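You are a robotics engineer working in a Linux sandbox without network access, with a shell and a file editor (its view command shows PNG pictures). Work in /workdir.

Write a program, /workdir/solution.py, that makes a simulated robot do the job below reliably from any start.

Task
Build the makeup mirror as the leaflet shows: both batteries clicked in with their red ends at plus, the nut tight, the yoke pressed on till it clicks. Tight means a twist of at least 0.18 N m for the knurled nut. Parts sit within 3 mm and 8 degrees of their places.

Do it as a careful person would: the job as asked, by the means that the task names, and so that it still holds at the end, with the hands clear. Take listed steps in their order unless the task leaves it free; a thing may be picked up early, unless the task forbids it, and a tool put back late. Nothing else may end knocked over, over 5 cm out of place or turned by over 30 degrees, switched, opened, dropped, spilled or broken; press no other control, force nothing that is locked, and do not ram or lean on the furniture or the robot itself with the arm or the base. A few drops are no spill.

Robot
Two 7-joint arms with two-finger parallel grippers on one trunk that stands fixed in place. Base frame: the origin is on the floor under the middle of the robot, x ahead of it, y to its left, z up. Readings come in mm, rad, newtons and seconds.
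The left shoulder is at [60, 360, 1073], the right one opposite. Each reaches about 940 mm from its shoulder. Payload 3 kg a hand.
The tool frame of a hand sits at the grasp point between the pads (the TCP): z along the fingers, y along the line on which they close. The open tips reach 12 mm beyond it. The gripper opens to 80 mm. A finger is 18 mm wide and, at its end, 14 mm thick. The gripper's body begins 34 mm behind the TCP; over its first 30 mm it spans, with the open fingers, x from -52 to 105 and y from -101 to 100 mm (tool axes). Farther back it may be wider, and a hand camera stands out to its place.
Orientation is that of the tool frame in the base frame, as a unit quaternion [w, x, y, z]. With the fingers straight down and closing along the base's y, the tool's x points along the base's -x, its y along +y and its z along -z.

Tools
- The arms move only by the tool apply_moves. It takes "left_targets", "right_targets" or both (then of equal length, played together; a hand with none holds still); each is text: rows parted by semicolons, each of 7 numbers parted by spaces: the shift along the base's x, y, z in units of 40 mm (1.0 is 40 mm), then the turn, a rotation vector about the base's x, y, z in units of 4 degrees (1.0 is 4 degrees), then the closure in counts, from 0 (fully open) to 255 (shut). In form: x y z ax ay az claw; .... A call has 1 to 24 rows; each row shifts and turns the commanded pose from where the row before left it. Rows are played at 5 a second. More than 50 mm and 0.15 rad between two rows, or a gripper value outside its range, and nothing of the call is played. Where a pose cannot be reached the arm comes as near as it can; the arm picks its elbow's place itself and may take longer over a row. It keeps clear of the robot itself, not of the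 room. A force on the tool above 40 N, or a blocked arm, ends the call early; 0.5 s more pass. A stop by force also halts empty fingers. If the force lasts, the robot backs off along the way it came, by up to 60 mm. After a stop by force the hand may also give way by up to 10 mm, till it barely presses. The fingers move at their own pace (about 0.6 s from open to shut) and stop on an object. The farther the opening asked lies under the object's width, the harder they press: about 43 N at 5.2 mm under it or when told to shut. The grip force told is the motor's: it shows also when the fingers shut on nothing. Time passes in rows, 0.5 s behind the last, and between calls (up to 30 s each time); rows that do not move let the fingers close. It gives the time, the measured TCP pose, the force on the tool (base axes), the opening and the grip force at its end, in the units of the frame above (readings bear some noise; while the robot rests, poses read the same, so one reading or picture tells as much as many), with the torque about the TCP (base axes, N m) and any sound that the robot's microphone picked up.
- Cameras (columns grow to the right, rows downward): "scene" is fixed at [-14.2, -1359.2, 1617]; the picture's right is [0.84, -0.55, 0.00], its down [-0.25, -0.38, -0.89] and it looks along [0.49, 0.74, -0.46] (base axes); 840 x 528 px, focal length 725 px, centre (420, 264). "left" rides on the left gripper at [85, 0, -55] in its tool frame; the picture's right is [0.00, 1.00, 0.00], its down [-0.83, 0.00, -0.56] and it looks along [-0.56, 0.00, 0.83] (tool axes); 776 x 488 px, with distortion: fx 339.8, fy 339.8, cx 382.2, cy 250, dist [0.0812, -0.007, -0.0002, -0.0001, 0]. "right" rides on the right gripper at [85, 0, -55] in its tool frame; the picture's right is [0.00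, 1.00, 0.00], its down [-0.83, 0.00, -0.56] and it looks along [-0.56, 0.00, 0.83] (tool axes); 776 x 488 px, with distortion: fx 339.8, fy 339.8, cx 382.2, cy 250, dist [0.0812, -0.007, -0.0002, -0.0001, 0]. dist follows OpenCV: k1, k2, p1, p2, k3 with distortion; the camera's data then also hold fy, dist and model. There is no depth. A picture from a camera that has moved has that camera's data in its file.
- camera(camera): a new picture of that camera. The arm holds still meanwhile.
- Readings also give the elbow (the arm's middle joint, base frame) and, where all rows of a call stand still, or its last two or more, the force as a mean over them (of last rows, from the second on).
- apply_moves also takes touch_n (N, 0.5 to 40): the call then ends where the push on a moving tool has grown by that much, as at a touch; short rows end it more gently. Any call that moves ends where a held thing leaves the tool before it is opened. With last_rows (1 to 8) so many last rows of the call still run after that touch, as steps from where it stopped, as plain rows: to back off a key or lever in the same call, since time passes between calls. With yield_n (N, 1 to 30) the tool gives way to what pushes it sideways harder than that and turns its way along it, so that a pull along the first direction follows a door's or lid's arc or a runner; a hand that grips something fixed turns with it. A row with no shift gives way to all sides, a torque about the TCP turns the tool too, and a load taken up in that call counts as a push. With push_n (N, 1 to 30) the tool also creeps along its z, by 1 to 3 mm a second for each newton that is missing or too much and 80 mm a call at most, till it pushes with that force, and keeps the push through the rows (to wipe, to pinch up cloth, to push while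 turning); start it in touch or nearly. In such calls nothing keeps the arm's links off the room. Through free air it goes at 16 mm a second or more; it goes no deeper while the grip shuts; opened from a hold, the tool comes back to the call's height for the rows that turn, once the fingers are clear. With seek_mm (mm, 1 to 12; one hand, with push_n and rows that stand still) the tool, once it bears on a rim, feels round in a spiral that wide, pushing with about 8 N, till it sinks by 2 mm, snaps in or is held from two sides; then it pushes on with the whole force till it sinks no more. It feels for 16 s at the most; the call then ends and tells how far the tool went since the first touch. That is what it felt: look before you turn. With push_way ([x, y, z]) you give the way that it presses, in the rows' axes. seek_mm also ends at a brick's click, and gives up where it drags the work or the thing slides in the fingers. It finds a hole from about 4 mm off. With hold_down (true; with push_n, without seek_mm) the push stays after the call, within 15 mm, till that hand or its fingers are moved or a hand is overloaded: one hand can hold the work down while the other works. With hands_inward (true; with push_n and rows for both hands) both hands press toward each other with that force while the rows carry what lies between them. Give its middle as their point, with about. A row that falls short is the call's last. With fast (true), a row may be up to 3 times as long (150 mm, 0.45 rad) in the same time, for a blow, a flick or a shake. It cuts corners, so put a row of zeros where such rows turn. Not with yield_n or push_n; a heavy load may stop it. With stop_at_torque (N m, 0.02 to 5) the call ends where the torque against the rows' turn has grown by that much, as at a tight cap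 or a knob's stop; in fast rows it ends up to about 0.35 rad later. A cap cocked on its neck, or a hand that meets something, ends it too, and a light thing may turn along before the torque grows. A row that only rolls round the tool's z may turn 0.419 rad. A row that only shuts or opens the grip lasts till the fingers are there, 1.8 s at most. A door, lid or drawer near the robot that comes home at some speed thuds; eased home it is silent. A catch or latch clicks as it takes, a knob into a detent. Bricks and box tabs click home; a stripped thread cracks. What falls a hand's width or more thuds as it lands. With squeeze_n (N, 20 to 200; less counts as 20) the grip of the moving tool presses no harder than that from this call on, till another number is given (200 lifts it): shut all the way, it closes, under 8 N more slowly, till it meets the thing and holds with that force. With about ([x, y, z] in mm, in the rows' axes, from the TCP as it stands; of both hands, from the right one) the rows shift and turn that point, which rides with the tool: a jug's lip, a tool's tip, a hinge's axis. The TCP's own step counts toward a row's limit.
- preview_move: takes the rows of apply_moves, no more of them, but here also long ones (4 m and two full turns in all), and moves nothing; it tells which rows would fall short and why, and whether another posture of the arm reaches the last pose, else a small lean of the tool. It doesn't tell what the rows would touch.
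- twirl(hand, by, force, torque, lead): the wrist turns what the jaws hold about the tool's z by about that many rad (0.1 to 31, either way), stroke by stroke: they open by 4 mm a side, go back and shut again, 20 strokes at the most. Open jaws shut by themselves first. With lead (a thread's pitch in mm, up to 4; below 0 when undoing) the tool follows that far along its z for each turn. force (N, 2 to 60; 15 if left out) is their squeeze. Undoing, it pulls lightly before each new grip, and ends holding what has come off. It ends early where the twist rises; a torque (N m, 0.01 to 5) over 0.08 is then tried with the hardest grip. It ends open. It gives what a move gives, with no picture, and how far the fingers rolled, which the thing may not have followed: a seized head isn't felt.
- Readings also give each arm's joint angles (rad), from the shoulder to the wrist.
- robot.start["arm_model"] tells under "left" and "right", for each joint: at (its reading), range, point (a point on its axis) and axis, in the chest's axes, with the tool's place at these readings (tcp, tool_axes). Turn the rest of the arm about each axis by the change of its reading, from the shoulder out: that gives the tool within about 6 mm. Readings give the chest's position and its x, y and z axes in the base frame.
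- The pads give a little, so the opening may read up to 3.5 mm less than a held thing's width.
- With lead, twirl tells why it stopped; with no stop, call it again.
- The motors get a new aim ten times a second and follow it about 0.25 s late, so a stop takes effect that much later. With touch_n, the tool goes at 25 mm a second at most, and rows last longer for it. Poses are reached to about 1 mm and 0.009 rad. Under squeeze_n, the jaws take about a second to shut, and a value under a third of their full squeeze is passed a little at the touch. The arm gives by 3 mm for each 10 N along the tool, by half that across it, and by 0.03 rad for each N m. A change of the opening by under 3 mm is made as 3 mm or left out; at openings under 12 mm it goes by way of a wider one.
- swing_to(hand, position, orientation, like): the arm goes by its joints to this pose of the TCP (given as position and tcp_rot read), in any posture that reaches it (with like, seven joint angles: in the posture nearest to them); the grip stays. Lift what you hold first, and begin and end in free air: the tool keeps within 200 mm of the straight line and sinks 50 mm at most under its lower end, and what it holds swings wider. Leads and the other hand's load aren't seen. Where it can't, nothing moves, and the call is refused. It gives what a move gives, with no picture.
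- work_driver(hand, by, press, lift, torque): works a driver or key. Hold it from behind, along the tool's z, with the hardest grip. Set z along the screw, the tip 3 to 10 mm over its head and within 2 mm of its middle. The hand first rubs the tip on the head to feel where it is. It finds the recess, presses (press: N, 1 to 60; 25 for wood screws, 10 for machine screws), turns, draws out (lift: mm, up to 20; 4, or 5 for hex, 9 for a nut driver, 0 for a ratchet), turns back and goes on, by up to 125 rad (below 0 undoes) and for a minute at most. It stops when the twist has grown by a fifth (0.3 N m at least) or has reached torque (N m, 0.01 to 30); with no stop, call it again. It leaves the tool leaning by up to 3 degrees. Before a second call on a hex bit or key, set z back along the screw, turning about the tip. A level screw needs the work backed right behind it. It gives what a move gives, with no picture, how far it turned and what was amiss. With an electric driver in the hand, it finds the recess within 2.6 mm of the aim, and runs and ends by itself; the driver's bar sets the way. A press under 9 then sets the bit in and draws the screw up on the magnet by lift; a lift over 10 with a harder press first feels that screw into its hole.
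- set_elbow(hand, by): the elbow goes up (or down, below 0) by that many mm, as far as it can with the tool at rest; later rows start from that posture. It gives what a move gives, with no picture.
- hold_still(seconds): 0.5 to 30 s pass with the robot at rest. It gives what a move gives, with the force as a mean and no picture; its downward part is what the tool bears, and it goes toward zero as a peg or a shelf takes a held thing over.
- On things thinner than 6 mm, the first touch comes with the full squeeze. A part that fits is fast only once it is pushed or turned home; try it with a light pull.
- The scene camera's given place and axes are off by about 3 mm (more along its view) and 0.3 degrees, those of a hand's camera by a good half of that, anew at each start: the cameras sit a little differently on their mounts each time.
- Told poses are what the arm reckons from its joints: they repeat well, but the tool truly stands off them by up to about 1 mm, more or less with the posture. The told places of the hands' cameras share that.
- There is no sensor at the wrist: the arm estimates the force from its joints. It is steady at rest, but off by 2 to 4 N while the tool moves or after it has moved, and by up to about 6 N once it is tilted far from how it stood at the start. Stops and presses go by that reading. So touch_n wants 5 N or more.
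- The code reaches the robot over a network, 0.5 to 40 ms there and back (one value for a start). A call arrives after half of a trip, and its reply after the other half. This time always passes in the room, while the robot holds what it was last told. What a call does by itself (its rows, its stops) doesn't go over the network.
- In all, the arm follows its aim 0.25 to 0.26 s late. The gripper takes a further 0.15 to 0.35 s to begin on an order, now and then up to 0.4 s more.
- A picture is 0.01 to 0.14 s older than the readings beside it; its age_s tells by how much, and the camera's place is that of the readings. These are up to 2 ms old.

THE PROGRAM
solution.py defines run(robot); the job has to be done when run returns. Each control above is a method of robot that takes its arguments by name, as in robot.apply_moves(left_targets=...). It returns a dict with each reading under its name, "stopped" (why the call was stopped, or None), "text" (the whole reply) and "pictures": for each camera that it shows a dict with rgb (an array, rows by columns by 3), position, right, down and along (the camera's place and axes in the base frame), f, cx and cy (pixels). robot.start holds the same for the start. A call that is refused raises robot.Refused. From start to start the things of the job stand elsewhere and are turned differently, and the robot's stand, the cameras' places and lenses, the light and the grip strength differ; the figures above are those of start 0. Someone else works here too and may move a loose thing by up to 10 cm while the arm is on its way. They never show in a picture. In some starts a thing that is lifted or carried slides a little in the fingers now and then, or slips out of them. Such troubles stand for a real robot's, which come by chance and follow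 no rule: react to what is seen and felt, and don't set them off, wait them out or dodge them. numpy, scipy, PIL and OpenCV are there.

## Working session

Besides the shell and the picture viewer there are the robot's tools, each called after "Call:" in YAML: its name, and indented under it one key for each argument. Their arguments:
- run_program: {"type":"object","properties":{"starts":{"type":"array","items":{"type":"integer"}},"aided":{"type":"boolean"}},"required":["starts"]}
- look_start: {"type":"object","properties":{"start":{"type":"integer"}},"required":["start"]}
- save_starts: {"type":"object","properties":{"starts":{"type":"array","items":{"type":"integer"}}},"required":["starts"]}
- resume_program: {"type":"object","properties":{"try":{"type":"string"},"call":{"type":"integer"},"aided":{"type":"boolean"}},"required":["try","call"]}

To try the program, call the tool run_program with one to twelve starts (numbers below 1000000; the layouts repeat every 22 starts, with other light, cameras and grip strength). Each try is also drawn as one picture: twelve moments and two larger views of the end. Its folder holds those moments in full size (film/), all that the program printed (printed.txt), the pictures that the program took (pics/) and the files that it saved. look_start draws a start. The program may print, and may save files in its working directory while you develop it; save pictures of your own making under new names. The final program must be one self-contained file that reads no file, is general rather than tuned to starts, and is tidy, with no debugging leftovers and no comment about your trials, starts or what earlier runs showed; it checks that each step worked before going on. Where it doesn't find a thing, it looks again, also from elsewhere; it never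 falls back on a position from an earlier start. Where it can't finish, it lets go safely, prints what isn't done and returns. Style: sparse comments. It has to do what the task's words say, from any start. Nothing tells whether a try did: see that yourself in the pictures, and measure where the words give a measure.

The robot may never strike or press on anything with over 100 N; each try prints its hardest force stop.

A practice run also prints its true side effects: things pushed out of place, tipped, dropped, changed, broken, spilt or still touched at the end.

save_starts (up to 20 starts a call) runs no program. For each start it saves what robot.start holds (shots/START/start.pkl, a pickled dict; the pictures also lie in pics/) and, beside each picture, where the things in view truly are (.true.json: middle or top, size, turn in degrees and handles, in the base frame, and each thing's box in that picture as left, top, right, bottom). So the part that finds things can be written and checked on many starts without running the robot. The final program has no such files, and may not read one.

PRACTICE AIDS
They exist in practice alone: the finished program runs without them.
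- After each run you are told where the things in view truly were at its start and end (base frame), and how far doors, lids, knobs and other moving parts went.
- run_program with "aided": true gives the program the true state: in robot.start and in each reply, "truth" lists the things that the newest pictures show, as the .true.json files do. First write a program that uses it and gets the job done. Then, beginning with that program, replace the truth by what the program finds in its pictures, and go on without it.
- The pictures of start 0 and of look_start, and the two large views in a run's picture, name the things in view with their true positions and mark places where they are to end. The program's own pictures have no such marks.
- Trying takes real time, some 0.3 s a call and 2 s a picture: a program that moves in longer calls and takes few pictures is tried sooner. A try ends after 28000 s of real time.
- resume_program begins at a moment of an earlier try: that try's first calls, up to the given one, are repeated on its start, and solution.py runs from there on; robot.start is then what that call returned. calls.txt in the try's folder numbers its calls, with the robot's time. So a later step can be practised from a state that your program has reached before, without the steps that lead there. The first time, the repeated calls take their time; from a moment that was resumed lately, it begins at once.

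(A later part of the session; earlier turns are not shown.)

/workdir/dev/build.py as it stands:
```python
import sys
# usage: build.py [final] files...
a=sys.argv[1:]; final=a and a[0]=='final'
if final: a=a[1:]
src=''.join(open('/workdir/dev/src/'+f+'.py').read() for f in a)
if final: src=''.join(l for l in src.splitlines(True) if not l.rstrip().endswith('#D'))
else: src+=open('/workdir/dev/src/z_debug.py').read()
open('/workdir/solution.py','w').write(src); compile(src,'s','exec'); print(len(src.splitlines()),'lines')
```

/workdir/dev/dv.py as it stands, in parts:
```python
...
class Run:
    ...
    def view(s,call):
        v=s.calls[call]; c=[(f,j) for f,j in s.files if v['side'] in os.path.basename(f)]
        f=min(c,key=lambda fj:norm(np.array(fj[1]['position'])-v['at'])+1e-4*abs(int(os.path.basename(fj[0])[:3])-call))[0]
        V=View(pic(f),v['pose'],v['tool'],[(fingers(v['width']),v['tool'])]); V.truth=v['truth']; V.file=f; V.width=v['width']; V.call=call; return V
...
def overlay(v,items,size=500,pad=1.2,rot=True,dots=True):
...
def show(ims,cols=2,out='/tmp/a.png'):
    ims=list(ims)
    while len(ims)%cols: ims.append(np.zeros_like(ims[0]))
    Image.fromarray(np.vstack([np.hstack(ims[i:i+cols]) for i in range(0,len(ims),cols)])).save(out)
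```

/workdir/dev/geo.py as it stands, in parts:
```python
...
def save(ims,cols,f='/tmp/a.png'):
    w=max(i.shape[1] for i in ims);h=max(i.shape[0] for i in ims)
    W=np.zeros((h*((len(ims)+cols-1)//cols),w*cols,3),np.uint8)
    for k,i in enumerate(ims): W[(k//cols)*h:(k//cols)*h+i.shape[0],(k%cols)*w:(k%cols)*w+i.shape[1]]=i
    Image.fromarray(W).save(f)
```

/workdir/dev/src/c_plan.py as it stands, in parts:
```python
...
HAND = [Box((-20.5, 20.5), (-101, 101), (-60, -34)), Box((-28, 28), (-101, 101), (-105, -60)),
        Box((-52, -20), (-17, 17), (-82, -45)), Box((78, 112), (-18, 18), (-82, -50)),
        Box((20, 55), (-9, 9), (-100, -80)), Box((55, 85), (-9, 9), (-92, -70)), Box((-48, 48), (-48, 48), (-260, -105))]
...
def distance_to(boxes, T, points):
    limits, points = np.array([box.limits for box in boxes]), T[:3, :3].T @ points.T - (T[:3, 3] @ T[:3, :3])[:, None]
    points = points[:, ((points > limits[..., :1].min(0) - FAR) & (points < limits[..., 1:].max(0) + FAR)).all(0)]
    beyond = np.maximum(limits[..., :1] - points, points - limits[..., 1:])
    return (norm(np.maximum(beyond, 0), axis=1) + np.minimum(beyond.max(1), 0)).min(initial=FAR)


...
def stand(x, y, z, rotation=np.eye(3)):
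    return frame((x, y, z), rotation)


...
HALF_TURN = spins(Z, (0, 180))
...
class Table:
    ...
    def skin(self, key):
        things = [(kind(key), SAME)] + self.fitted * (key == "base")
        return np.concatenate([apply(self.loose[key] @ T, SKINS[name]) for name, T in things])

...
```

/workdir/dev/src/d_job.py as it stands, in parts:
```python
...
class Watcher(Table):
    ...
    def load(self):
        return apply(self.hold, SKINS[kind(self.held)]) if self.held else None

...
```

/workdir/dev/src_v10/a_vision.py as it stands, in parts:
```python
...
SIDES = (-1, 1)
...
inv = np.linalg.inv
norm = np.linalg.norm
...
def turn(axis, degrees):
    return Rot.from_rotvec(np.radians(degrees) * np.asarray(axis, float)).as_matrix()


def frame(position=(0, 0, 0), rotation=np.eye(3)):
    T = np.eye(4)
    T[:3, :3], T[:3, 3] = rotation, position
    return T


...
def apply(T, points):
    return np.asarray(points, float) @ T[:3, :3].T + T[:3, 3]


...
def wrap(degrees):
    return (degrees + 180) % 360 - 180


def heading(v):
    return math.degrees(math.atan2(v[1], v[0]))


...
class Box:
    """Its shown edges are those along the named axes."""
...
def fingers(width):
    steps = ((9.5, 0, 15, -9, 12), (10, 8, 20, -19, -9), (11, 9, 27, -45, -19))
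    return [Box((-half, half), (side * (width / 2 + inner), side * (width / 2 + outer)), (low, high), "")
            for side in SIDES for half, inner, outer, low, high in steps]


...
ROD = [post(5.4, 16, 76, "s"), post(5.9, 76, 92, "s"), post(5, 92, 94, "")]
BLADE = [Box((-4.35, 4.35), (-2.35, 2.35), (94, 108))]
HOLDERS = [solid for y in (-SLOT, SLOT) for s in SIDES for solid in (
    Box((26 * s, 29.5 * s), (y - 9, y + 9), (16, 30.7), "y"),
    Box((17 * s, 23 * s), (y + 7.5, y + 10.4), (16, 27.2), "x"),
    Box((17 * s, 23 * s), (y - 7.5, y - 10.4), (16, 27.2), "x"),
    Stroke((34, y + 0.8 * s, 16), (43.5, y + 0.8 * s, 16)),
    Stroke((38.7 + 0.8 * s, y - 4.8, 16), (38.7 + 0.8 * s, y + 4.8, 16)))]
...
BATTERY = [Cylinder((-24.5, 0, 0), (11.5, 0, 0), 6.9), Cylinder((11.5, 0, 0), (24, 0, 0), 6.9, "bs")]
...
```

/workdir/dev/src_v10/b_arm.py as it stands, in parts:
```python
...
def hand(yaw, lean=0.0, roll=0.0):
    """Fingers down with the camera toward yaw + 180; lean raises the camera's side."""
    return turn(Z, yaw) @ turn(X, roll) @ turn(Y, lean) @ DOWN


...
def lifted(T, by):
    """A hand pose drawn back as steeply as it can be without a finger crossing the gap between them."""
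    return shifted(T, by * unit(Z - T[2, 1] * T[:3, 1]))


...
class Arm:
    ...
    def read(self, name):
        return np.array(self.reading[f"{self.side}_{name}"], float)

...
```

Call:
run_program:
  starts: [157,158,159,161,162,164,165,166]
  aided: true

```text
start 157: the program ran to its end; ended at 599 s after 444 calls; force stops 1, the hardest at 40 N; side effects: none; picture: runs/071_start157/film.png
truly, at the start (base frame, mm): mirror base middle [674.0, -212.0, 794.0], turned -101.0 degrees; battery cover middle [723.0, 17.0, 759.0], turned -101.0 degrees; column middle [566.0, -121.0, 752.0], turned 26.0 degrees; mirror head middle [774.0, -492.0, 813.0], turned -81.0 degrees; battery middle [552.0, -18.0, 755.0], turned -90.0 degrees; battery middle [596.0, -18.0, 755.0], turned 90.0 degrees; knurled nut middle [590.0, 173.0, 746.0], turned -120.0 degrees; yoke middle [596.0, -417.0, 797.0], turned -103.0 degrees; battery rest middle [574.0, -18.0, 746.0], turned -90.0 degrees; yoke rest middle [596.0, -417.0, 752.0], turned -103.0 degrees
truly, at the end (base frame, mm): mirror base middle [709.0, -189.0, 794.0], turned -109.0 degrees; battery cover middle [723.0, 17.0, 759.0], turned -101.0 degrees; column middle [566.0, -121.0, 752.0], turned 26.0 degrees; mirror head middle [774.0, -492.0, 813.0], turned -81.0 degrees; battery middle [689.0, -187.0, 763.0], turned -62.0 degrees; battery middle [735.0, -197.0, 767.0], turned -109.0 degrees; knurled nut middle [590.0, 173.0, 746.0], turned -120.0 degrees; yoke middle [596.0, -417.0, 797.0], turned -103.0 degrees; yoke rest middle [596.0, -417.0, 752.0], turned -103.0 degrees
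the first battery: wedged on purpose
the first battery: the battery could not be gripped where it was
the second battery: wedged on purpose
the second battery: the battery could not be gripped where it was
the second battery: the battery could not be gripped where it was
the second battery: stopped in row 7 (right hand): the force on the tool changed by as much as was asked
the second battery: stopped in row 6 (right hand): the force on the tool changed by as much as was asked
the second battery: stopped in row 7 (right hand): the force on the tool changed by as much as was asked
the second battery: stopped in row 6 (right hand): the force on the tool passed its limit at 40 N (the readings are from after the stop)
the second battery: stopped in row 7 (right hand): the force on the tool changed by as much as was asked
the second battery: stopped in row 7 (right hand): the force on the tool changed by as much as was asked
the second battery: stopped in row 7 (right hand): the force on the tool changed by as much as was asked
Not done: the second battery

start 158: the program ran to its end; ended at 479 s after 375 calls; force stops 0; side effects: none; picture: runs/071_start158/film.png
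truly, at the start (base frame, mm): mirror base middle [767.0, -266.0, 794.0], turned -167.0 degrees; battery cover middle [770.0, 29.0, 759.0], turned -105.0 degrees; column middle [610.0, -154.0, 752.0], turned -73.0 degrees; mirror head middle [787.0, -490.0, 813.0], turned -59.0 degrees; battery middle [578.0, 15.0, 755.0], turned -103.0 degrees; battery middle [621.0, 5.0, 755.0], turned 77.0 degrees; knurled nut middle [738.0, 306.0, 746.0], turned -164.0 degrees; yoke middle [613.0, -415.0, 797.0], turned -116.0 degrees; yoke rest middle [613.0, -415.0, 752.0], turned -116.0 degrees; battery rest middle [600.0, 10.0, 746.0], turned -103.0 degrees
truly, at the end (base frame, mm): mirror base middle [739.0, -243.0, 794.0], turned -175.0 degrees; battery cover middle [770.0, 29.0, 759.0], turned -105.0 degrees; column middle [610.0, -154.0, 752.0], turned -73.0 degrees; mirror head middle [787.0, -490.0, 813.0], turned -59.0 degrees; battery middle [742.0, -270.0, 767.0], turned -176.0 degrees; battery middle [751.0, -236.0, 763.0], turned 150.0 degrees; knurled nut middle [738.0, 306.0, 746.0], turned -164.0 degrees; yoke middle [613.0, -415.0, 797.0], turned -116.0 degrees; yoke rest middle [613.0, -415.0, 752.0], turned -116.0 degrees
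the first battery: wedged on purpose
the second battery: stopped in row 23 (right hand): the held thing left the tool
the second battery: wedged on purpose
the second battery: the battery could not be gripped where it was
the second battery: the battery could not be gripped where it was
the second battery: the battery could not be gripped where it was
the second battery: the battery could not be gripped where it was
the second battery: the battery could not be gripped where it was
the second battery: the battery could not be gripped where it was
the second battery: the battery could not be gripped where it was
the second battery: the battery could not be gripped where it was
Not done: the second battery

start 159: the program ran to its end; ended at 332 s after 257 calls; force stops 0; side effects: none; picture: runs/071_start159/film.png
truly, at the start (base frame, mm): mirror base middle [666.0, -227.0, 794.0], turned -177.0 degrees; battery cover middle [837.0, -140.0, 759.0], turned -176.0 degrees; column middle [763.0, -1.0, 752.0], turned 67.0 degrees; mirror head middle [953.0, -515.0, 813.0], turned -89.0 degrees; battery middle [596.0, -61.0, 755.0], turned -86.0 degrees; battery middle [640.0, -57.0, 755.0], turned 94.0 degrees; knurled nut middle [753.0, 88.0, 746.0], turned -50.0 degrees; yoke middle [733.0, -456.0, 797.0], turned -106.0 degrees; yoke rest middle [733.0, -456.0, 752.0], turned -106.0 degrees; battery rest middle [618.0, -59.0, 746.0], turned -86.0 degrees; mirror rest middle [953.0, -515.0, 779.0], turned -89.0 degrees
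truly, at the end (base frame, mm): mirror base middle [717.0, -227.0, 794.0], turned -178.0 degrees; battery cover middle [837.0, -140.0, 759.0], turned -176.0 degrees; column middle [763.0, -1.0, 752.0], turned 67.0 degrees; mirror head middle [953.0, -515.0, 813.0], turned -89.0 degrees; battery middle [718.0, -254.0, 767.0], turned -177.0 degrees; battery middle [716.0, -201.0, 767.0], turned -177.0 degrees; knurled nut middle [753.0, 88.0, 746.0], turned -50.0 degrees; yoke middle [733.0, -456.0, 797.0], turned -106.0 degrees; yoke rest middle [733.0, -456.0, 752.0], turned -106.0 degrees
the first battery: wedged on purpose
the first battery: the battery could not be gripped where it was
the second battery: wedged on purpose
the second battery: the battery could not be gripped where it was
The mirror is built.

start 161: the program ran to its end; ended at 333 s after 237 calls; force stops 0; side effects: none; picture: runs/071_start161/film.png
truly, at the start (base frame, mm): mirror base middle [783.0, -191.0, 794.0], turned -130.0 degrees; battery cover middle [680.0, 264.0, 759.0], turned 67.0 degrees; column middle [785.0, 50.0, 752.0], turned 140.0 degrees; mirror head middle [837.0, -406.0, 813.0], turned -68.0 degrees; battery middle [663.0, 19.0, 755.0], turned -53.0 degrees; battery middle [698.0, 45.0, 755.0], turned 127.0 degrees; knurled nut middle [548.0, 128.0, 746.0], turned 151.0 degrees; yoke middle [582.0, -273.0, 797.0], turned -78.0 degrees; yoke rest middle [582.0, -273.0, 752.0], turned -78.0 degrees; battery rest middle [680.0, 32.0, 746.0], turned -53.0 degrees
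truly, at the end (base frame, mm): mirror base middle [788.0, -224.0, 794.0], turned -133.0 degrees; battery cover middle [680.0, 264.0, 759.0], turned 67.0 degrees; column middle [785.0, 50.0, 752.0], turned 140.0 degrees; mirror head middle [837.0, -406.0, 813.0], turned -68.0 degrees; battery middle [663.0, 19.0, 755.0], turned -53.0 degrees; battery middle [774.0, -219.0, 763.0], turned -91.0 degrees; knurled nut middle [548.0, 128.0, 746.0], turned 151.0 degrees; yoke middle [582.0, -273.0, 797.0], turned -78.0 degrees; yoke rest middle [582.0, -273.0, 752.0], turned -78.0 degrees
the first battery: wedged on purpose
the first battery: the battery could not be gripped where it was
the first battery: the battery could not be gripped where it was
the first battery: the battery could not be gripped where it was
the first battery: the battery could not be gripped where it was
the first battery: the battery could not be gripped where it was
the first battery: the battery could not be gripped where it was
the first battery: the battery could not be gripped where it was
the first battery: the battery could not be gripped where it was
the first battery: the battery could not be gripped where it was
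Not done: the first battery, the second battery

start 162: the program ran to its end; ended at 323 s after 223 calls; force stops 0; side effects: none; picture: runs/071_start162/film.png
truly, at the start (base frame, mm): mirror base middle [692.0, -198.0, 794.0], turned 173.0 degrees; battery cover middle [755.0, 148.0, 759.0], turned 139.0 degrees; column middle [738.0, -12.0, 752.0], turned -43.0 degrees; mirror head middle [838.0, -478.0, 813.0], turned -123.0 degrees; battery middle [527.0, 0.0, 755.0], turned -106.0 degrees; battery middle [570.0, -12.0, 755.0], turned 74.0 degrees; knurled nut middle [677.0, 328.0, 746.0], turned 160.0 degrees; yoke middle [633.0, -388.0, 797.0], turned -59.0 degrees; yoke rest middle [633.0, -388.0, 752.0], turned -59.0 degrees; battery rest middle [548.0, -6.0, 746.0], turned -106.0 degrees
truly, at the end (base frame, mm): mirror base middle [661.0, -225.0, 794.0], turned 174.0 degrees; battery cover middle [755.0, 148.0, 759.0], turned 139.0 degrees; column middle [738.0, -12.0, 752.0], turned -43.0 degrees; mirror head middle [838.0, -478.0, 813.0], turned -123.0 degrees; battery middle [527.0, 0.0, 755.0], turned -106.0 degrees; battery middle [665.0, -200.0, 763.0], turned -127.0 degrees; knurled nut middle [677.0, 328.0, 746.0], turned 160.0 degrees; yoke middle [633.0, -388.0, 797.0], turned -59.0 degrees; yoke rest middle [633.0, -388.0, 752.0], turned -59.0 degrees
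the first battery: wedged on purpose
the first battery: the battery could not be gripped where it was
the first battery: the battery could not be gripped where it was
the first battery: the battery could not be gripped where it was
the first battery: the battery could not be gripped where it was
the first battery: the battery could not be gripped where it was
the first battery: the battery could not be gripped where it was
the first battery: the battery could not be gripped where it was
the first battery: the battery could not be gripped where it was
the first battery: the battery could not be gripped where it was
Not done: the first battery, the second battery

start 164: the program ran to its end; ended at 330 s after 238 calls; force stops 0; side effects: none; picture: runs/071_start164/film.png
truly, at the start (base frame, mm): mirror base middle [738.0, -209.0, 794.0], turned 2.0 degrees; battery cover middle [781.0, 86.0, 759.0], turned 95.0 degrees; column middle [643.0, -235.0, 752.0], turned 101.0 degrees; mirror head middle [847.0, -400.0, 813.0], turned -98.0 degrees; battery middle [571.0, 15.0, 755.0], turned -94.0 degrees; battery middle [615.0, 12.0, 755.0], turned 86.0 degrees; knurled nut middle [667.0, 197.0, 746.0], turned 63.0 degrees; yoke middle [610.0, -363.0, 797.0], turned -118.0 degrees; yoke rest middle [610.0, -363.0, 752.0], turned -118.0 degrees; battery rest middle [593.0, 14.0, 746.0], turned -94.0 degrees; mirror rest middle [847.0, -400.0, 779.0], turned -98.0 degrees
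truly, at the end (base frame, mm): mirror base middle [711.0, -181.0, 794.0], turned -3.0 degrees; battery cover middle [781.0, 86.0, 759.0], turned 95.0 degrees; column middle [643.0, -235.0, 752.0], turned 101.0 degrees; mirror head middle [847.0, -400.0, 813.0], turned -98.0 degrees; battery middle [571.0, 15.0, 755.0], turned -94.0 degrees; battery middle [726.0, -174.0, 763.0], turned -49.0 degrees; knurled nut middle [667.0, 197.0, 746.0], turned 63.0 degrees; yoke middle [610.0, -363.0, 797.0], turned -118.0 degrees; yoke rest middle [610.0, -363.0, 752.0], turned -118.0 degrees
the first battery: wedged on purpose
the first battery: the battery could not be gripped where it was
the first battery: the battery could not be gripped where it was
the first battery: the battery could not be gripped where it was
the first battery: the battery could not be gripped where it was
the first battery: the battery could not be gripped where it was
the first battery: the battery could not be gripped where it was
the first battery: the battery could not be gripped where it was
the first battery: the battery could not be gripped where it was
the first battery: the battery could not be gripped where it was
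Not done: the first battery, the second battery

start 165: the program ran to its end; ended at 318 s after 235 calls; force stops 1, the hardest at 40 N; side effects: none; picture: runs/071_start165/film.png
truly, at the start (base frame, mm): mirror base middle [691.0, -214.0, 794.0], turned -147.0 degrees; battery cover middle [500.0, -159.0, 759.0], turned 17.0 degrees; column middle [675.0, 206.0, 752.0], turned 72.0 degrees; mirror head middle [704.0, -482.0, 813.0], turned -88.0 degrees; battery middle [586.0, 112.0, 755.0], turned -106.0 degrees; battery middle [629.0, 101.0, 755.0], turned 74.0 degrees; knurled nut middle [576.0, 224.0, 746.0], turned -29.0 degrees; yoke middle [542.0, -436.0, 797.0], turned -104.0 degrees; yoke rest middle [542.0, -436.0, 752.0], turned -104.0 degrees; mirror rest middle [704.0, -482.0, 779.0], turned -88.0 degrees; battery rest middle [607.0, 106.0, 746.0], turned -106.0 degrees
truly, at the end (base frame, mm): mirror base middle [701.0, -214.0, 794.0], turned -146.0 degrees; battery cover middle [500.0, -159.0, 759.0], turned 17.0 degrees; column middle [675.0, 206.0, 752.0], turned 72.0 degrees; mirror head middle [704.0, -482.0, 813.0], turned -88.0 degrees; battery middle [697.0, -230.0, 763.0], turned 171.0 degrees; battery middle [629.0, 101.0, 755.0], turned 74.0 degrees; knurled nut middle [576.0, 224.0, 746.0], turned -29.0 degrees; yoke middle [542.0, -436.0, 797.0], turned -104.0 degrees; yoke rest middle [542.0, -436.0, 752.0], turned -104.0 degrees; mirror rest middle [704.0, -482.0, 779.0], turned -88.0 degrees
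the first battery: wedged on purpose
the first battery: the battery could not be gripped where it was
the first battery: the battery could not be gripped where it was
the first battery: the battery could not be gripped where it was
the first battery: the battery could not be gripped where it was
the first battery: the battery could not be gripped where it was
the first battery: the battery could not be gripped where it was
the first battery: the battery could not be gripped where it was
the first battery: the battery could not be gripped where it was
the first battery: the battery could not be gripped where it was
Not done: the first battery, the second battery

start 166: the program ran to its end; ended at 445 s after 342 calls; force stops 0; side effects: none; picture: runs/071_start166/film.png
truly, at the start (base frame, mm): mirror base middle [698.0, -190.0, 794.0], turned -177.0 degrees; battery cover middle [699.0, 260.0, 759.0], turned -6.0 degrees; column middle [637.0, -59.0, 752.0], turned -178.0 degrees; mirror head middle [695.0, -435.0, 813.0], turned -62.0 degrees; battery middle [629.0, 99.0, 755.0], turned -119.0 degrees; battery middle [667.0, 78.0, 755.0], turned 61.0 degrees; knurled nut middle [525.0, 221.0, 746.0], turned 68.0 degrees; yoke middle [525.0, -286.0, 797.0], turned -98.0 degrees; battery rest middle [648.0, 89.0, 746.0], turned -119.0 degrees; yoke rest middle [525.0, -286.0, 752.0], turned -98.0 degrees
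truly, at the end (base frame, mm): mirror base middle [699.0, -191.0, 794.0], turned -173.0 degrees; battery cover middle [699.0, 260.0, 759.0], turned -6.0 degrees; column middle [637.0, -59.0, 752.0], turned -178.0 degrees; mirror head middle [695.0, -435.0, 813.0], turned -62.0 degrees; battery middle [705.0, -205.0, 763.0], turned -120.0 degrees; battery middle [695.0, -164.0, 767.0], turned -172.0 degrees; knurled nut middle [525.0, 221.0, 746.0], turned 68.0 degrees; yoke middle [525.0, -286.0, 797.0], turned -98.0 degrees; mirror rest middle [695.0, -435.0, 779.0], turned -62.0 degrees; yoke rest middle [525.0, -286.0, 752.0], turned -98.0 degrees
the first battery: wedged on purpose
the second battery: wedged on purpose
the second battery: the battery could not be gripped where it was
the second battery: the battery could not be gripped where it was
the second battery: the battery could not be gripped where it was
the second battery: the battery could not be gripped where it was
the second battery: the battery could not be gripped where it was
the second battery: the battery could not be gripped where it was
the second battery: the battery could not be gripped where it was
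the second battery: the battery could not be gripped where it was
the second battery: the battery could not be gripped where it was
Not done: the second battery
```

```bash
cd /workdir; cat > /tmp/t5.py <<'E'
import sys,re,glob; sys.path.insert(0,'/workdir/dev')
from dv import *
poses=[]; ims=[]
for d in sorted(glob.glob('/workdir/runs/071*'))+['/workdir/runs/070_start143','/workdir/runs/069_start148','/workdir/runs/069_start143']:
    R=Run(d.split('/')[-1]); seen=[]
    for v in R.d['views']:
        b=[t for t in v['truth'] if t['name']=='mirror base']
        for t in v['truth']:
            if b and t['name']=='battery' and 761<=t['centre'][2]<=764 and norm(np.array(t['centre'][:2])-b[0]['centre'][:2])<45:
                B=stand(*b[0]['centre'][:2],740,turn(Z,b[0]['yaw'])); T=inv(B)@stand(*t['centre'],turn(Z,t['yaw']))
                p=np.r_[T[:2,3],heading(T[:,0])]
                if all(norm(p[:2]-q[:2])>4 or abs(wrap(p[2]-q[2]))>7 for q in seen):
                    seen.append(p); poses.append(p); last=(v['call'],B@T)
    print(d[-12:],np.round(seen).tolist())
    if len(ims)<6 and seen:
        c=min((v for v in R.d['views'] if v['call']>=last[0] and v['call']<last[0]+25),key=lambda v:norm(v['pose'][:3,3]-last[1][:3,3]))
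        ims.append(overlay(R.view(c['call']),[(BATTERY,last[1])],400,2.6,dots=False))
np.save('/workdir/dev/wedges.npy',poses); show(ims,3)
E
python3 /tmp/t5.py
```

```text
071_start157 [[12.0, 11.0, -38.0], [22.0, 4.0, -40.0], [9.0, -9.0, 48.0], [5.0, -20.0, 47.0]]
071_start158 [[9.0, 8.0, -34.0], [-9.0, -13.0, -33.0], [-13.0, -6.0, -35.0]]
071_start159 [[13.0, 9.0, -48.0], [19.0, 4.0, -49.0], [13.0, -11.0, 41.0], [20.0, -1.0, 44.0]]
071_start161 [[11.0, -7.0, 41.0], [6.0, -14.0, 42.0]]
071_start162 [[9.0, -16.0, 62.0]]
071_start164 [[9.0, 15.0, -45.0], [15.0, 8.0, -46.0]]
071_start165 [[12.0, 13.0, -42.0]]
071_start166 [[-9.0, -9.0, -56.0], [-4.0, 15.0, 53.0]]
070_start143 [[-6.0, 16.0, 43.0], [-5.0, 12.0, 42.0]]
069_start148 [[-5.0, 15.0, 59.0]]
069_start143 [[3.0, 38.0, 53.0], [4.0, 43.0, 52.0]]
```

View /tmp/a.png

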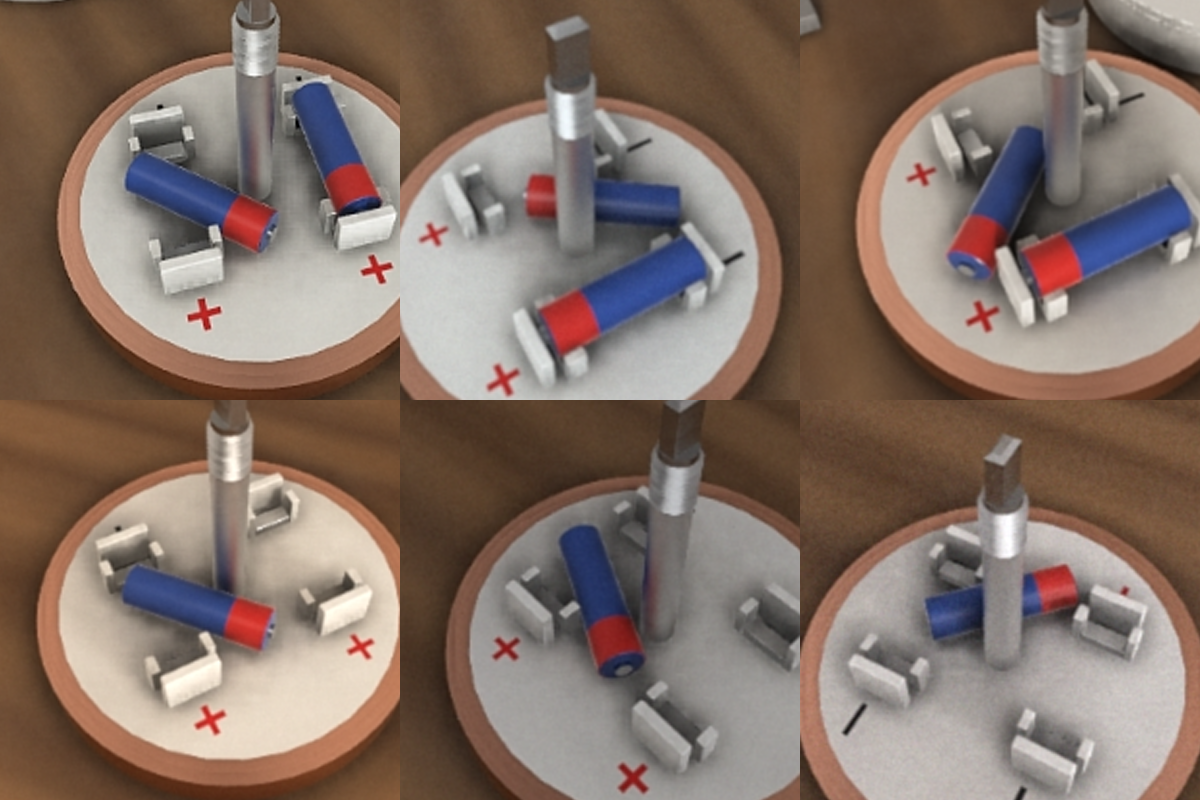

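```bash
cd /workdir && cat > /tmp/t6.py <<'E'
import sys; sys.path.insert(0,'/workdir/dev')
from dv import *
W=np.load('/workdir/dev/wedges.npy')
dense=np.concatenate([s.skin(1.0) for s in HOLDERS+ROD+BLADE if s.solid])
def corner(lean,c,h,yaw=90):
    R=hand(yaw,lean); k=R@np.array([-9,0,12.]) if lean>0 else R@np.array([9,0,12.])
    return frame(np.array([0,c,h])-k,R)
print(apply(corner(40,0,0),[(-9,0,12),(9,0,12),(85,0,-55)]))
for x,y,a in W:
    T=stand(x,y,23,turn(Z,a)); out=[]
    for extra in (9,5):
      best_=None
      for h in np.arange(-3,7.1,0.5):
        for spin in HALF_TURN:
          for lean in (20,30,40,48):
            for c in (-4,-2,0,2,4):
              P=T@spin@corner(lean,c,h)
              r=min(min(distance_to(fingers(w),lifted(P,u),dense) for w,u in ((49.5+extra,0),(49.5,0),(49.5+extra,8))),min(distance_to(HAND,lifted(P,u),dense) for u in (0,12,30))-1)
              if r>0.3 and (best_ is None or abs(c)<abs(best_[2])): best_=(float(h),lean,c)
        if best_: break
      out.append(best_)
    print(np.round([x,y,a]),out)
E
time python3 /tmp/t6.py
```

```text
Still running in the background as job /tmp/bash_jobs.1000/91a9b7a14a86 (pid 25521).
```

```bash
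kill -- -$(cat /tmp/bash_jobs.1000/91a9b7a14a86/pid); cat /tmp/bash_jobs.1000/91a9b7a14a86/stdout; cd /workdir && python3 - <<'E'
s=open('/tmp/t6.py').read()
s=s.replace("dense=np.concatenate([s.skin(1.0) for s in HOLDERS+ROD+BLADE if s.solid])","dense=np.concatenate([s.skin(1.5) for s in HOLDERS if s.solid]); dense=dense[dense[:,2]>21]; rod=np.concatenate([s.skin(4) for s in ROD+BLADE])")
s=s.replace("""              r=min(min(distance_to(fingers(w),lifted(P,u),dense) for w,u in ((49.5+extra,0),(49.5,0),(49.5+extra,8))),min(distance_to(HAND,lifted(P,u),dense) for u in (0,12,30))-1)
""","""              if (P[:3,0]@(T[:3,3]*(1,1,0)))>0: continue
              r=distance_to(FB[extra],P,dense)
              if r>0.3: r=min(r,distance_to(HAND+FB[extra],P,rod)-1)
""").replace("for x,y,a in W:","FB={e:[Box((-9.2,9.2),(s*24.5,s*(24.75+e/2+14.3)),(-9,12)) for s in SIDES] for e in (9,5)}\nfor x,y,a in W:").replace("np.arange(-3,7.1,0.5)","np.arange(-2,7.1,1)")
open('/tmp/t6.py','w').write(s)
E
time OMP_NUM_THREADS=1 OPENBLAS_NUM_THREADS=1 timeout 300 python3 /tmp/t6.py
```

```text
[[  0.     0.     0.  ]
 [ -0.   -13.79  11.57]
 [ -0.   -28.94 111.75]]
[ 12.  11. -38.] [(4.0, 40, 4), (4.0, 40, -4)]
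[ 22.   4. -40.] [(-2.0, 30, 0), (-2.0, 30, 0)]
[ 9. -9. 48.] [(1.0, 48, 4), (1.0, 48, 4)]
[  5. -20.  47.] [(-2.0, 48, 4), (-2.0, 48, 4)]
[  9.   8. -34.] [(6.0, 40, 4), (5.0, 48, 2)]
[ -9. -13. -33.] [(5.0, 40, 4), (5.0, 48, 2)]
[-13.  -6. -35.] [(3.0, 48, 0), (0.0, 48, 0)]
[ 13.   9. -48.] [(-2.0, 48, 4), (-2.0, 48, 4)]
[ 19.   4. -49.] [(-2.0, 48, 2), (-2.0, 48, 2)]
[ 13. -11.  41.] [(1.0, 48, 4), (1.0, 48, 4)]
[20. -1. 44.] [(-2.0, 48, 0), (-2.0, 48, 0)]
[11. -7. 41.] [(4.0, 48, -2), (4.0, 40, 0)]
[  6. -14.  42.] [(3.0, 48, 4), (3.0, 48, 4)]
[  9. -16.  62.] [(7.0, 30, 4), (7.0, 30, -4)]
[  9.  15. -45.] [(-2.0, 48, 4), (-2.0, 48, 4)]
[ 15.   8. -46.] [(-2.0, 48, 4), (-2.0, 48, 2)]
[ 12.  13. -42.] [(0.0, 48, 4), (0.0, 48, 4)]
[ -9.  -9. -56.] [(6.0, 48, 4), (6.0, 48, 4)]
[-4. 15. 53.] [(5.0, 48, 4), (5.0, 48, 4)]
[-6. 16. 43.] [(0.0, 48, 4), (0.0, 48, 4)]
[-5. 12. 42.] [(5.0, 48, 0), (5.0, 48, 0)]
[-5. 15. 59.] [(6.0, 40, -4), (5.0, 40, -4)]
[ 3. 38. 53.] [(2.0, 40, 0), (2.0, 40, 0)]
[ 4. 43. 52.] [(1.0, 48, -4), (1.0, 48, -4)]
real	0m2.806s
user	0m2.493s
sys	0m0.115s
```

```bash
cd /workdir && cat > /tmp/t7.py <<'E'
import sys; sys.path.insert(0,'/workdir/dev')
from dv import *
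W=np.load('/workdir/dev/wedges.npy')
dense=np.concatenate([s.skin(1.5) for s in HOLDERS if s.solid]); rod=np.concatenate([s.skin(4) for s in ROD+BLADE])
def corner(lean,x,h):
    R=hand(0,lean); k=R@np.array([-9*np.sign(lean),0,12.])
    return frame(np.array([x,0,h])-k,R)
for other in (0,1):
 for x,y,a in W:
    T=stand(x,y,23,turn(Z,a)); out=[]
    pts=dense
    if other:
        s=-np.sign(max(apply(T,[(24,0,0),(-24,0,0)])[:,1],key=abs)); pts=np.r_[dense,apply(stand(0,27*s,27),np.concatenate([b.skin(2) for b in BATTERY]))]
    for extra in (9,5):
      FB=[Box((-9.2,9.2),(s*6.9,s*(6.8+extra/2+14.3)),(-9,12)) for s in SIDES]; FU=fingers(13.6+extra)
      opts=[]
      for spin in HALF_TURN:
          for lean in (0,15,30,45,-15,-30,-45):
            for c in range(-22,23,2):
              P=T@spin@corner(lean,c,-2.5)
              r=distance_to(FB,P,pts)
              if r>0: r=min(r,distance_to(HAND+FU,P,rod)-0.5)
              if r>0: opts.append((round(float(r),1),lean,c))
      out.append((len(opts),max(opts,default=None)))
    print(other,np.round([x,y,a]),out)
E
time OMP_NUM_THREADS=1 OPENBLAS_NUM_THREADS=1 timeout 300 python3 /tmp/t7.py
```

```text
0 [ 12.  11. -38.] [(0, None), (0, None)]
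0 [ 22.   4. -40.] [(0, None), (0, None)]
0 [ 9. -9. 48.] [(0, None), (0, None)]
0 [  5. -20.  47.] [(0, None), (0, None)]
0 [  9.   8. -34.] [(0, None), (0, None)]
0 [ -9. -13. -33.] [(0, None), (0, None)]
0 [-13.  -6. -35.] [(0, None), (0, None)]
0 [ 13.   9. -48.] [(0, None), (0, None)]
0 [ 19.   4. -49.] [(0, None), (0, None)]
0 [ 13. -11.  41.] [(0, None), (0, None)]
0 [20. -1. 44.] [(0, None), (0, None)]
0 [11. -7. 41.] [(0, None), (0, None)]
0 [  6. -14.  42.] [(0, None), (0, None)]
0 [  9. -16.  62.] [(0, None), (0, None)]
0 [  9.  15. -45.] [(0, None), (0, None)]
0 [ 15.   8. -46.] [(0, None), (0, None)]
0 [ 12.  13. -42.] [(0, None), (0, None)]
0 [ -9.  -9. -56.] [(0, None), (0, None)]
0 [-4. 15. 53.] [(0, None), (0, None)]
0 [-6. 16. 43.] [(0, None), (0, None)]
0 [-5. 12. 42.] [(0, None), (0, None)]
0 [-5. 15. 59.] [(0, None), (0, None)]
0 [ 3. 38. 53.] [(3, (5.0, -15, 22)), (3, (5.0, -15, 22))]
0 [ 4. 43. 52.] [(11, (8.3, -15, 22)), (21, (8.4, -15, 22))]
1 [ 12.  11. -38.] [(0, None), (0, None)]
1 [ 22.   4. -40.] [(0, None), (0, None)]
1 [ 9. -9. 48.] [(0, None), (0, None)]
1 [  5. -20.  47.] [(0, None), (0, None)]
1 [  9.   8. -34.] [(0, None), (0, None)]
1 [ -9. -13. -33.] [(0, None), (0, None)]
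1 [-13.  -6. -35.] [(0, None), (0, None)]
1 [ 13.   9. -48.] [(0, None), (0, None)]
1 [ 19.   4. -49.] [(0, None), (0, None)]
1 [ 13. -11.  41.] [(0, None), (0, None)]
1 [20. -1. 44.] [(0, None), (0, None)]
1 [11. -7. 41.] [(0, None), (0, None)]
1 [  6. -14.  42.] [(0, None), (0, None)]
1 [  9. -16.  62.] [(0, None), (0, None)]
1 [  9.  15. -45.] [(0, None), (0, None)]
1 [ 15.   8. -46.] [(0, None), (0, None)]
1 [ 12.  13. -42.] [(0, None), (0, None)]
1 [ -9.  -9. -56.] [(0, None), (0, None)]
1 [-4. 15. 53.] [(0, None), (0, None)]
1 [-6. 16. 43.] [(0, None), (0, None)]
1 [-5. 12. 42.] [(0, None), (0, None)]
1 [-5. 15. 59.] [(0, None), (0, None)]
1 [ 3. 38. 53.] [(3, (5.0, -15, 22)), (3, (5.0, -15, 22))]
1 [ 4. 43. 52.] [(11, (8.3, -15, 22)), (21, (8.4, -15, 22))]
real	0m18.889s
user	0m18.353s
sys	0m0.073s
```

```bash
cd /workdir; ls; ls dev dev/src; wc -l dev/src/*; cp -r dev/src dev/src_v10c; python3 dev/build.py final a_vision a2_parts b_arm c_plan d_job e_run; wc -l solution.py; awk 'length>128' solution.py | wc -l; grep -n "#" solution.py | head -50
```

```text
dev
pics
runs
shots
solution.py
start0
dev:
batt.py
build.py
dv.py
ed.py
final_v5.py
final_v8.py
final_v9.py
geo.py
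layouts.py
lg
lib0.py
lib1.py
mc.py
mk
mont.py
nut.py
off.py
refine.py
rolls.py
rs
slips.py
sm
src
src_v1
src_v10
src_v2
src_v3
src_v4
src_v5
src_v6
src_v7
src_v8
src_v9
views.py
vis0.py
vis1.py
wedges.npy

dev/src:
a2_parts.py
a_vision.py
b_arm.py
c_plan.py
d_job.py
e_run.py
x1.py
x2.py
x3.py
z_debug.py
   133 dev/src/a2_parts.py
   486 dev/src/a_vision.py
   215 dev/src/b_arm.py
   345 dev/src/c_plan.py
   876 dev/src/d_job.py
     5 dev/src/e_run.py
    10 dev/src/x1.py
    13 dev/src/x2.py
    16 dev/src/x3.py
    74 dev/src/z_debug.py
  2173 total
2019 lines
2019 solution.py
0
21:# ---------------------------------------------------------------- geometry
198:# ---------------------------------------------------------------- pictures
489:# ---------------------------------------------------------------- finding the parts
621:# ---------------------------------------------------------------- arms
708:        # With the wrist nearly straight, the forearm takes over some of the roll.
831:# ---------------------------------------------------------------- grips and room to move
1171:# ---------------------------------------------------------------- looking
1210:            # At half the pace, as it rolls far if it falls.
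1405:                # Each view is a little off; the earlier ones are made to agree with this one.
1454:# ---------------------------------------------------------------- handling
1483:            # The pads settle on the nearest flats of the hub.
1647:            # The inner finger has to get out from under the head before it rises.
1780:# ---------------------------------------------------------------- the steps
1865:                # Only its underside catches on the thread.
```

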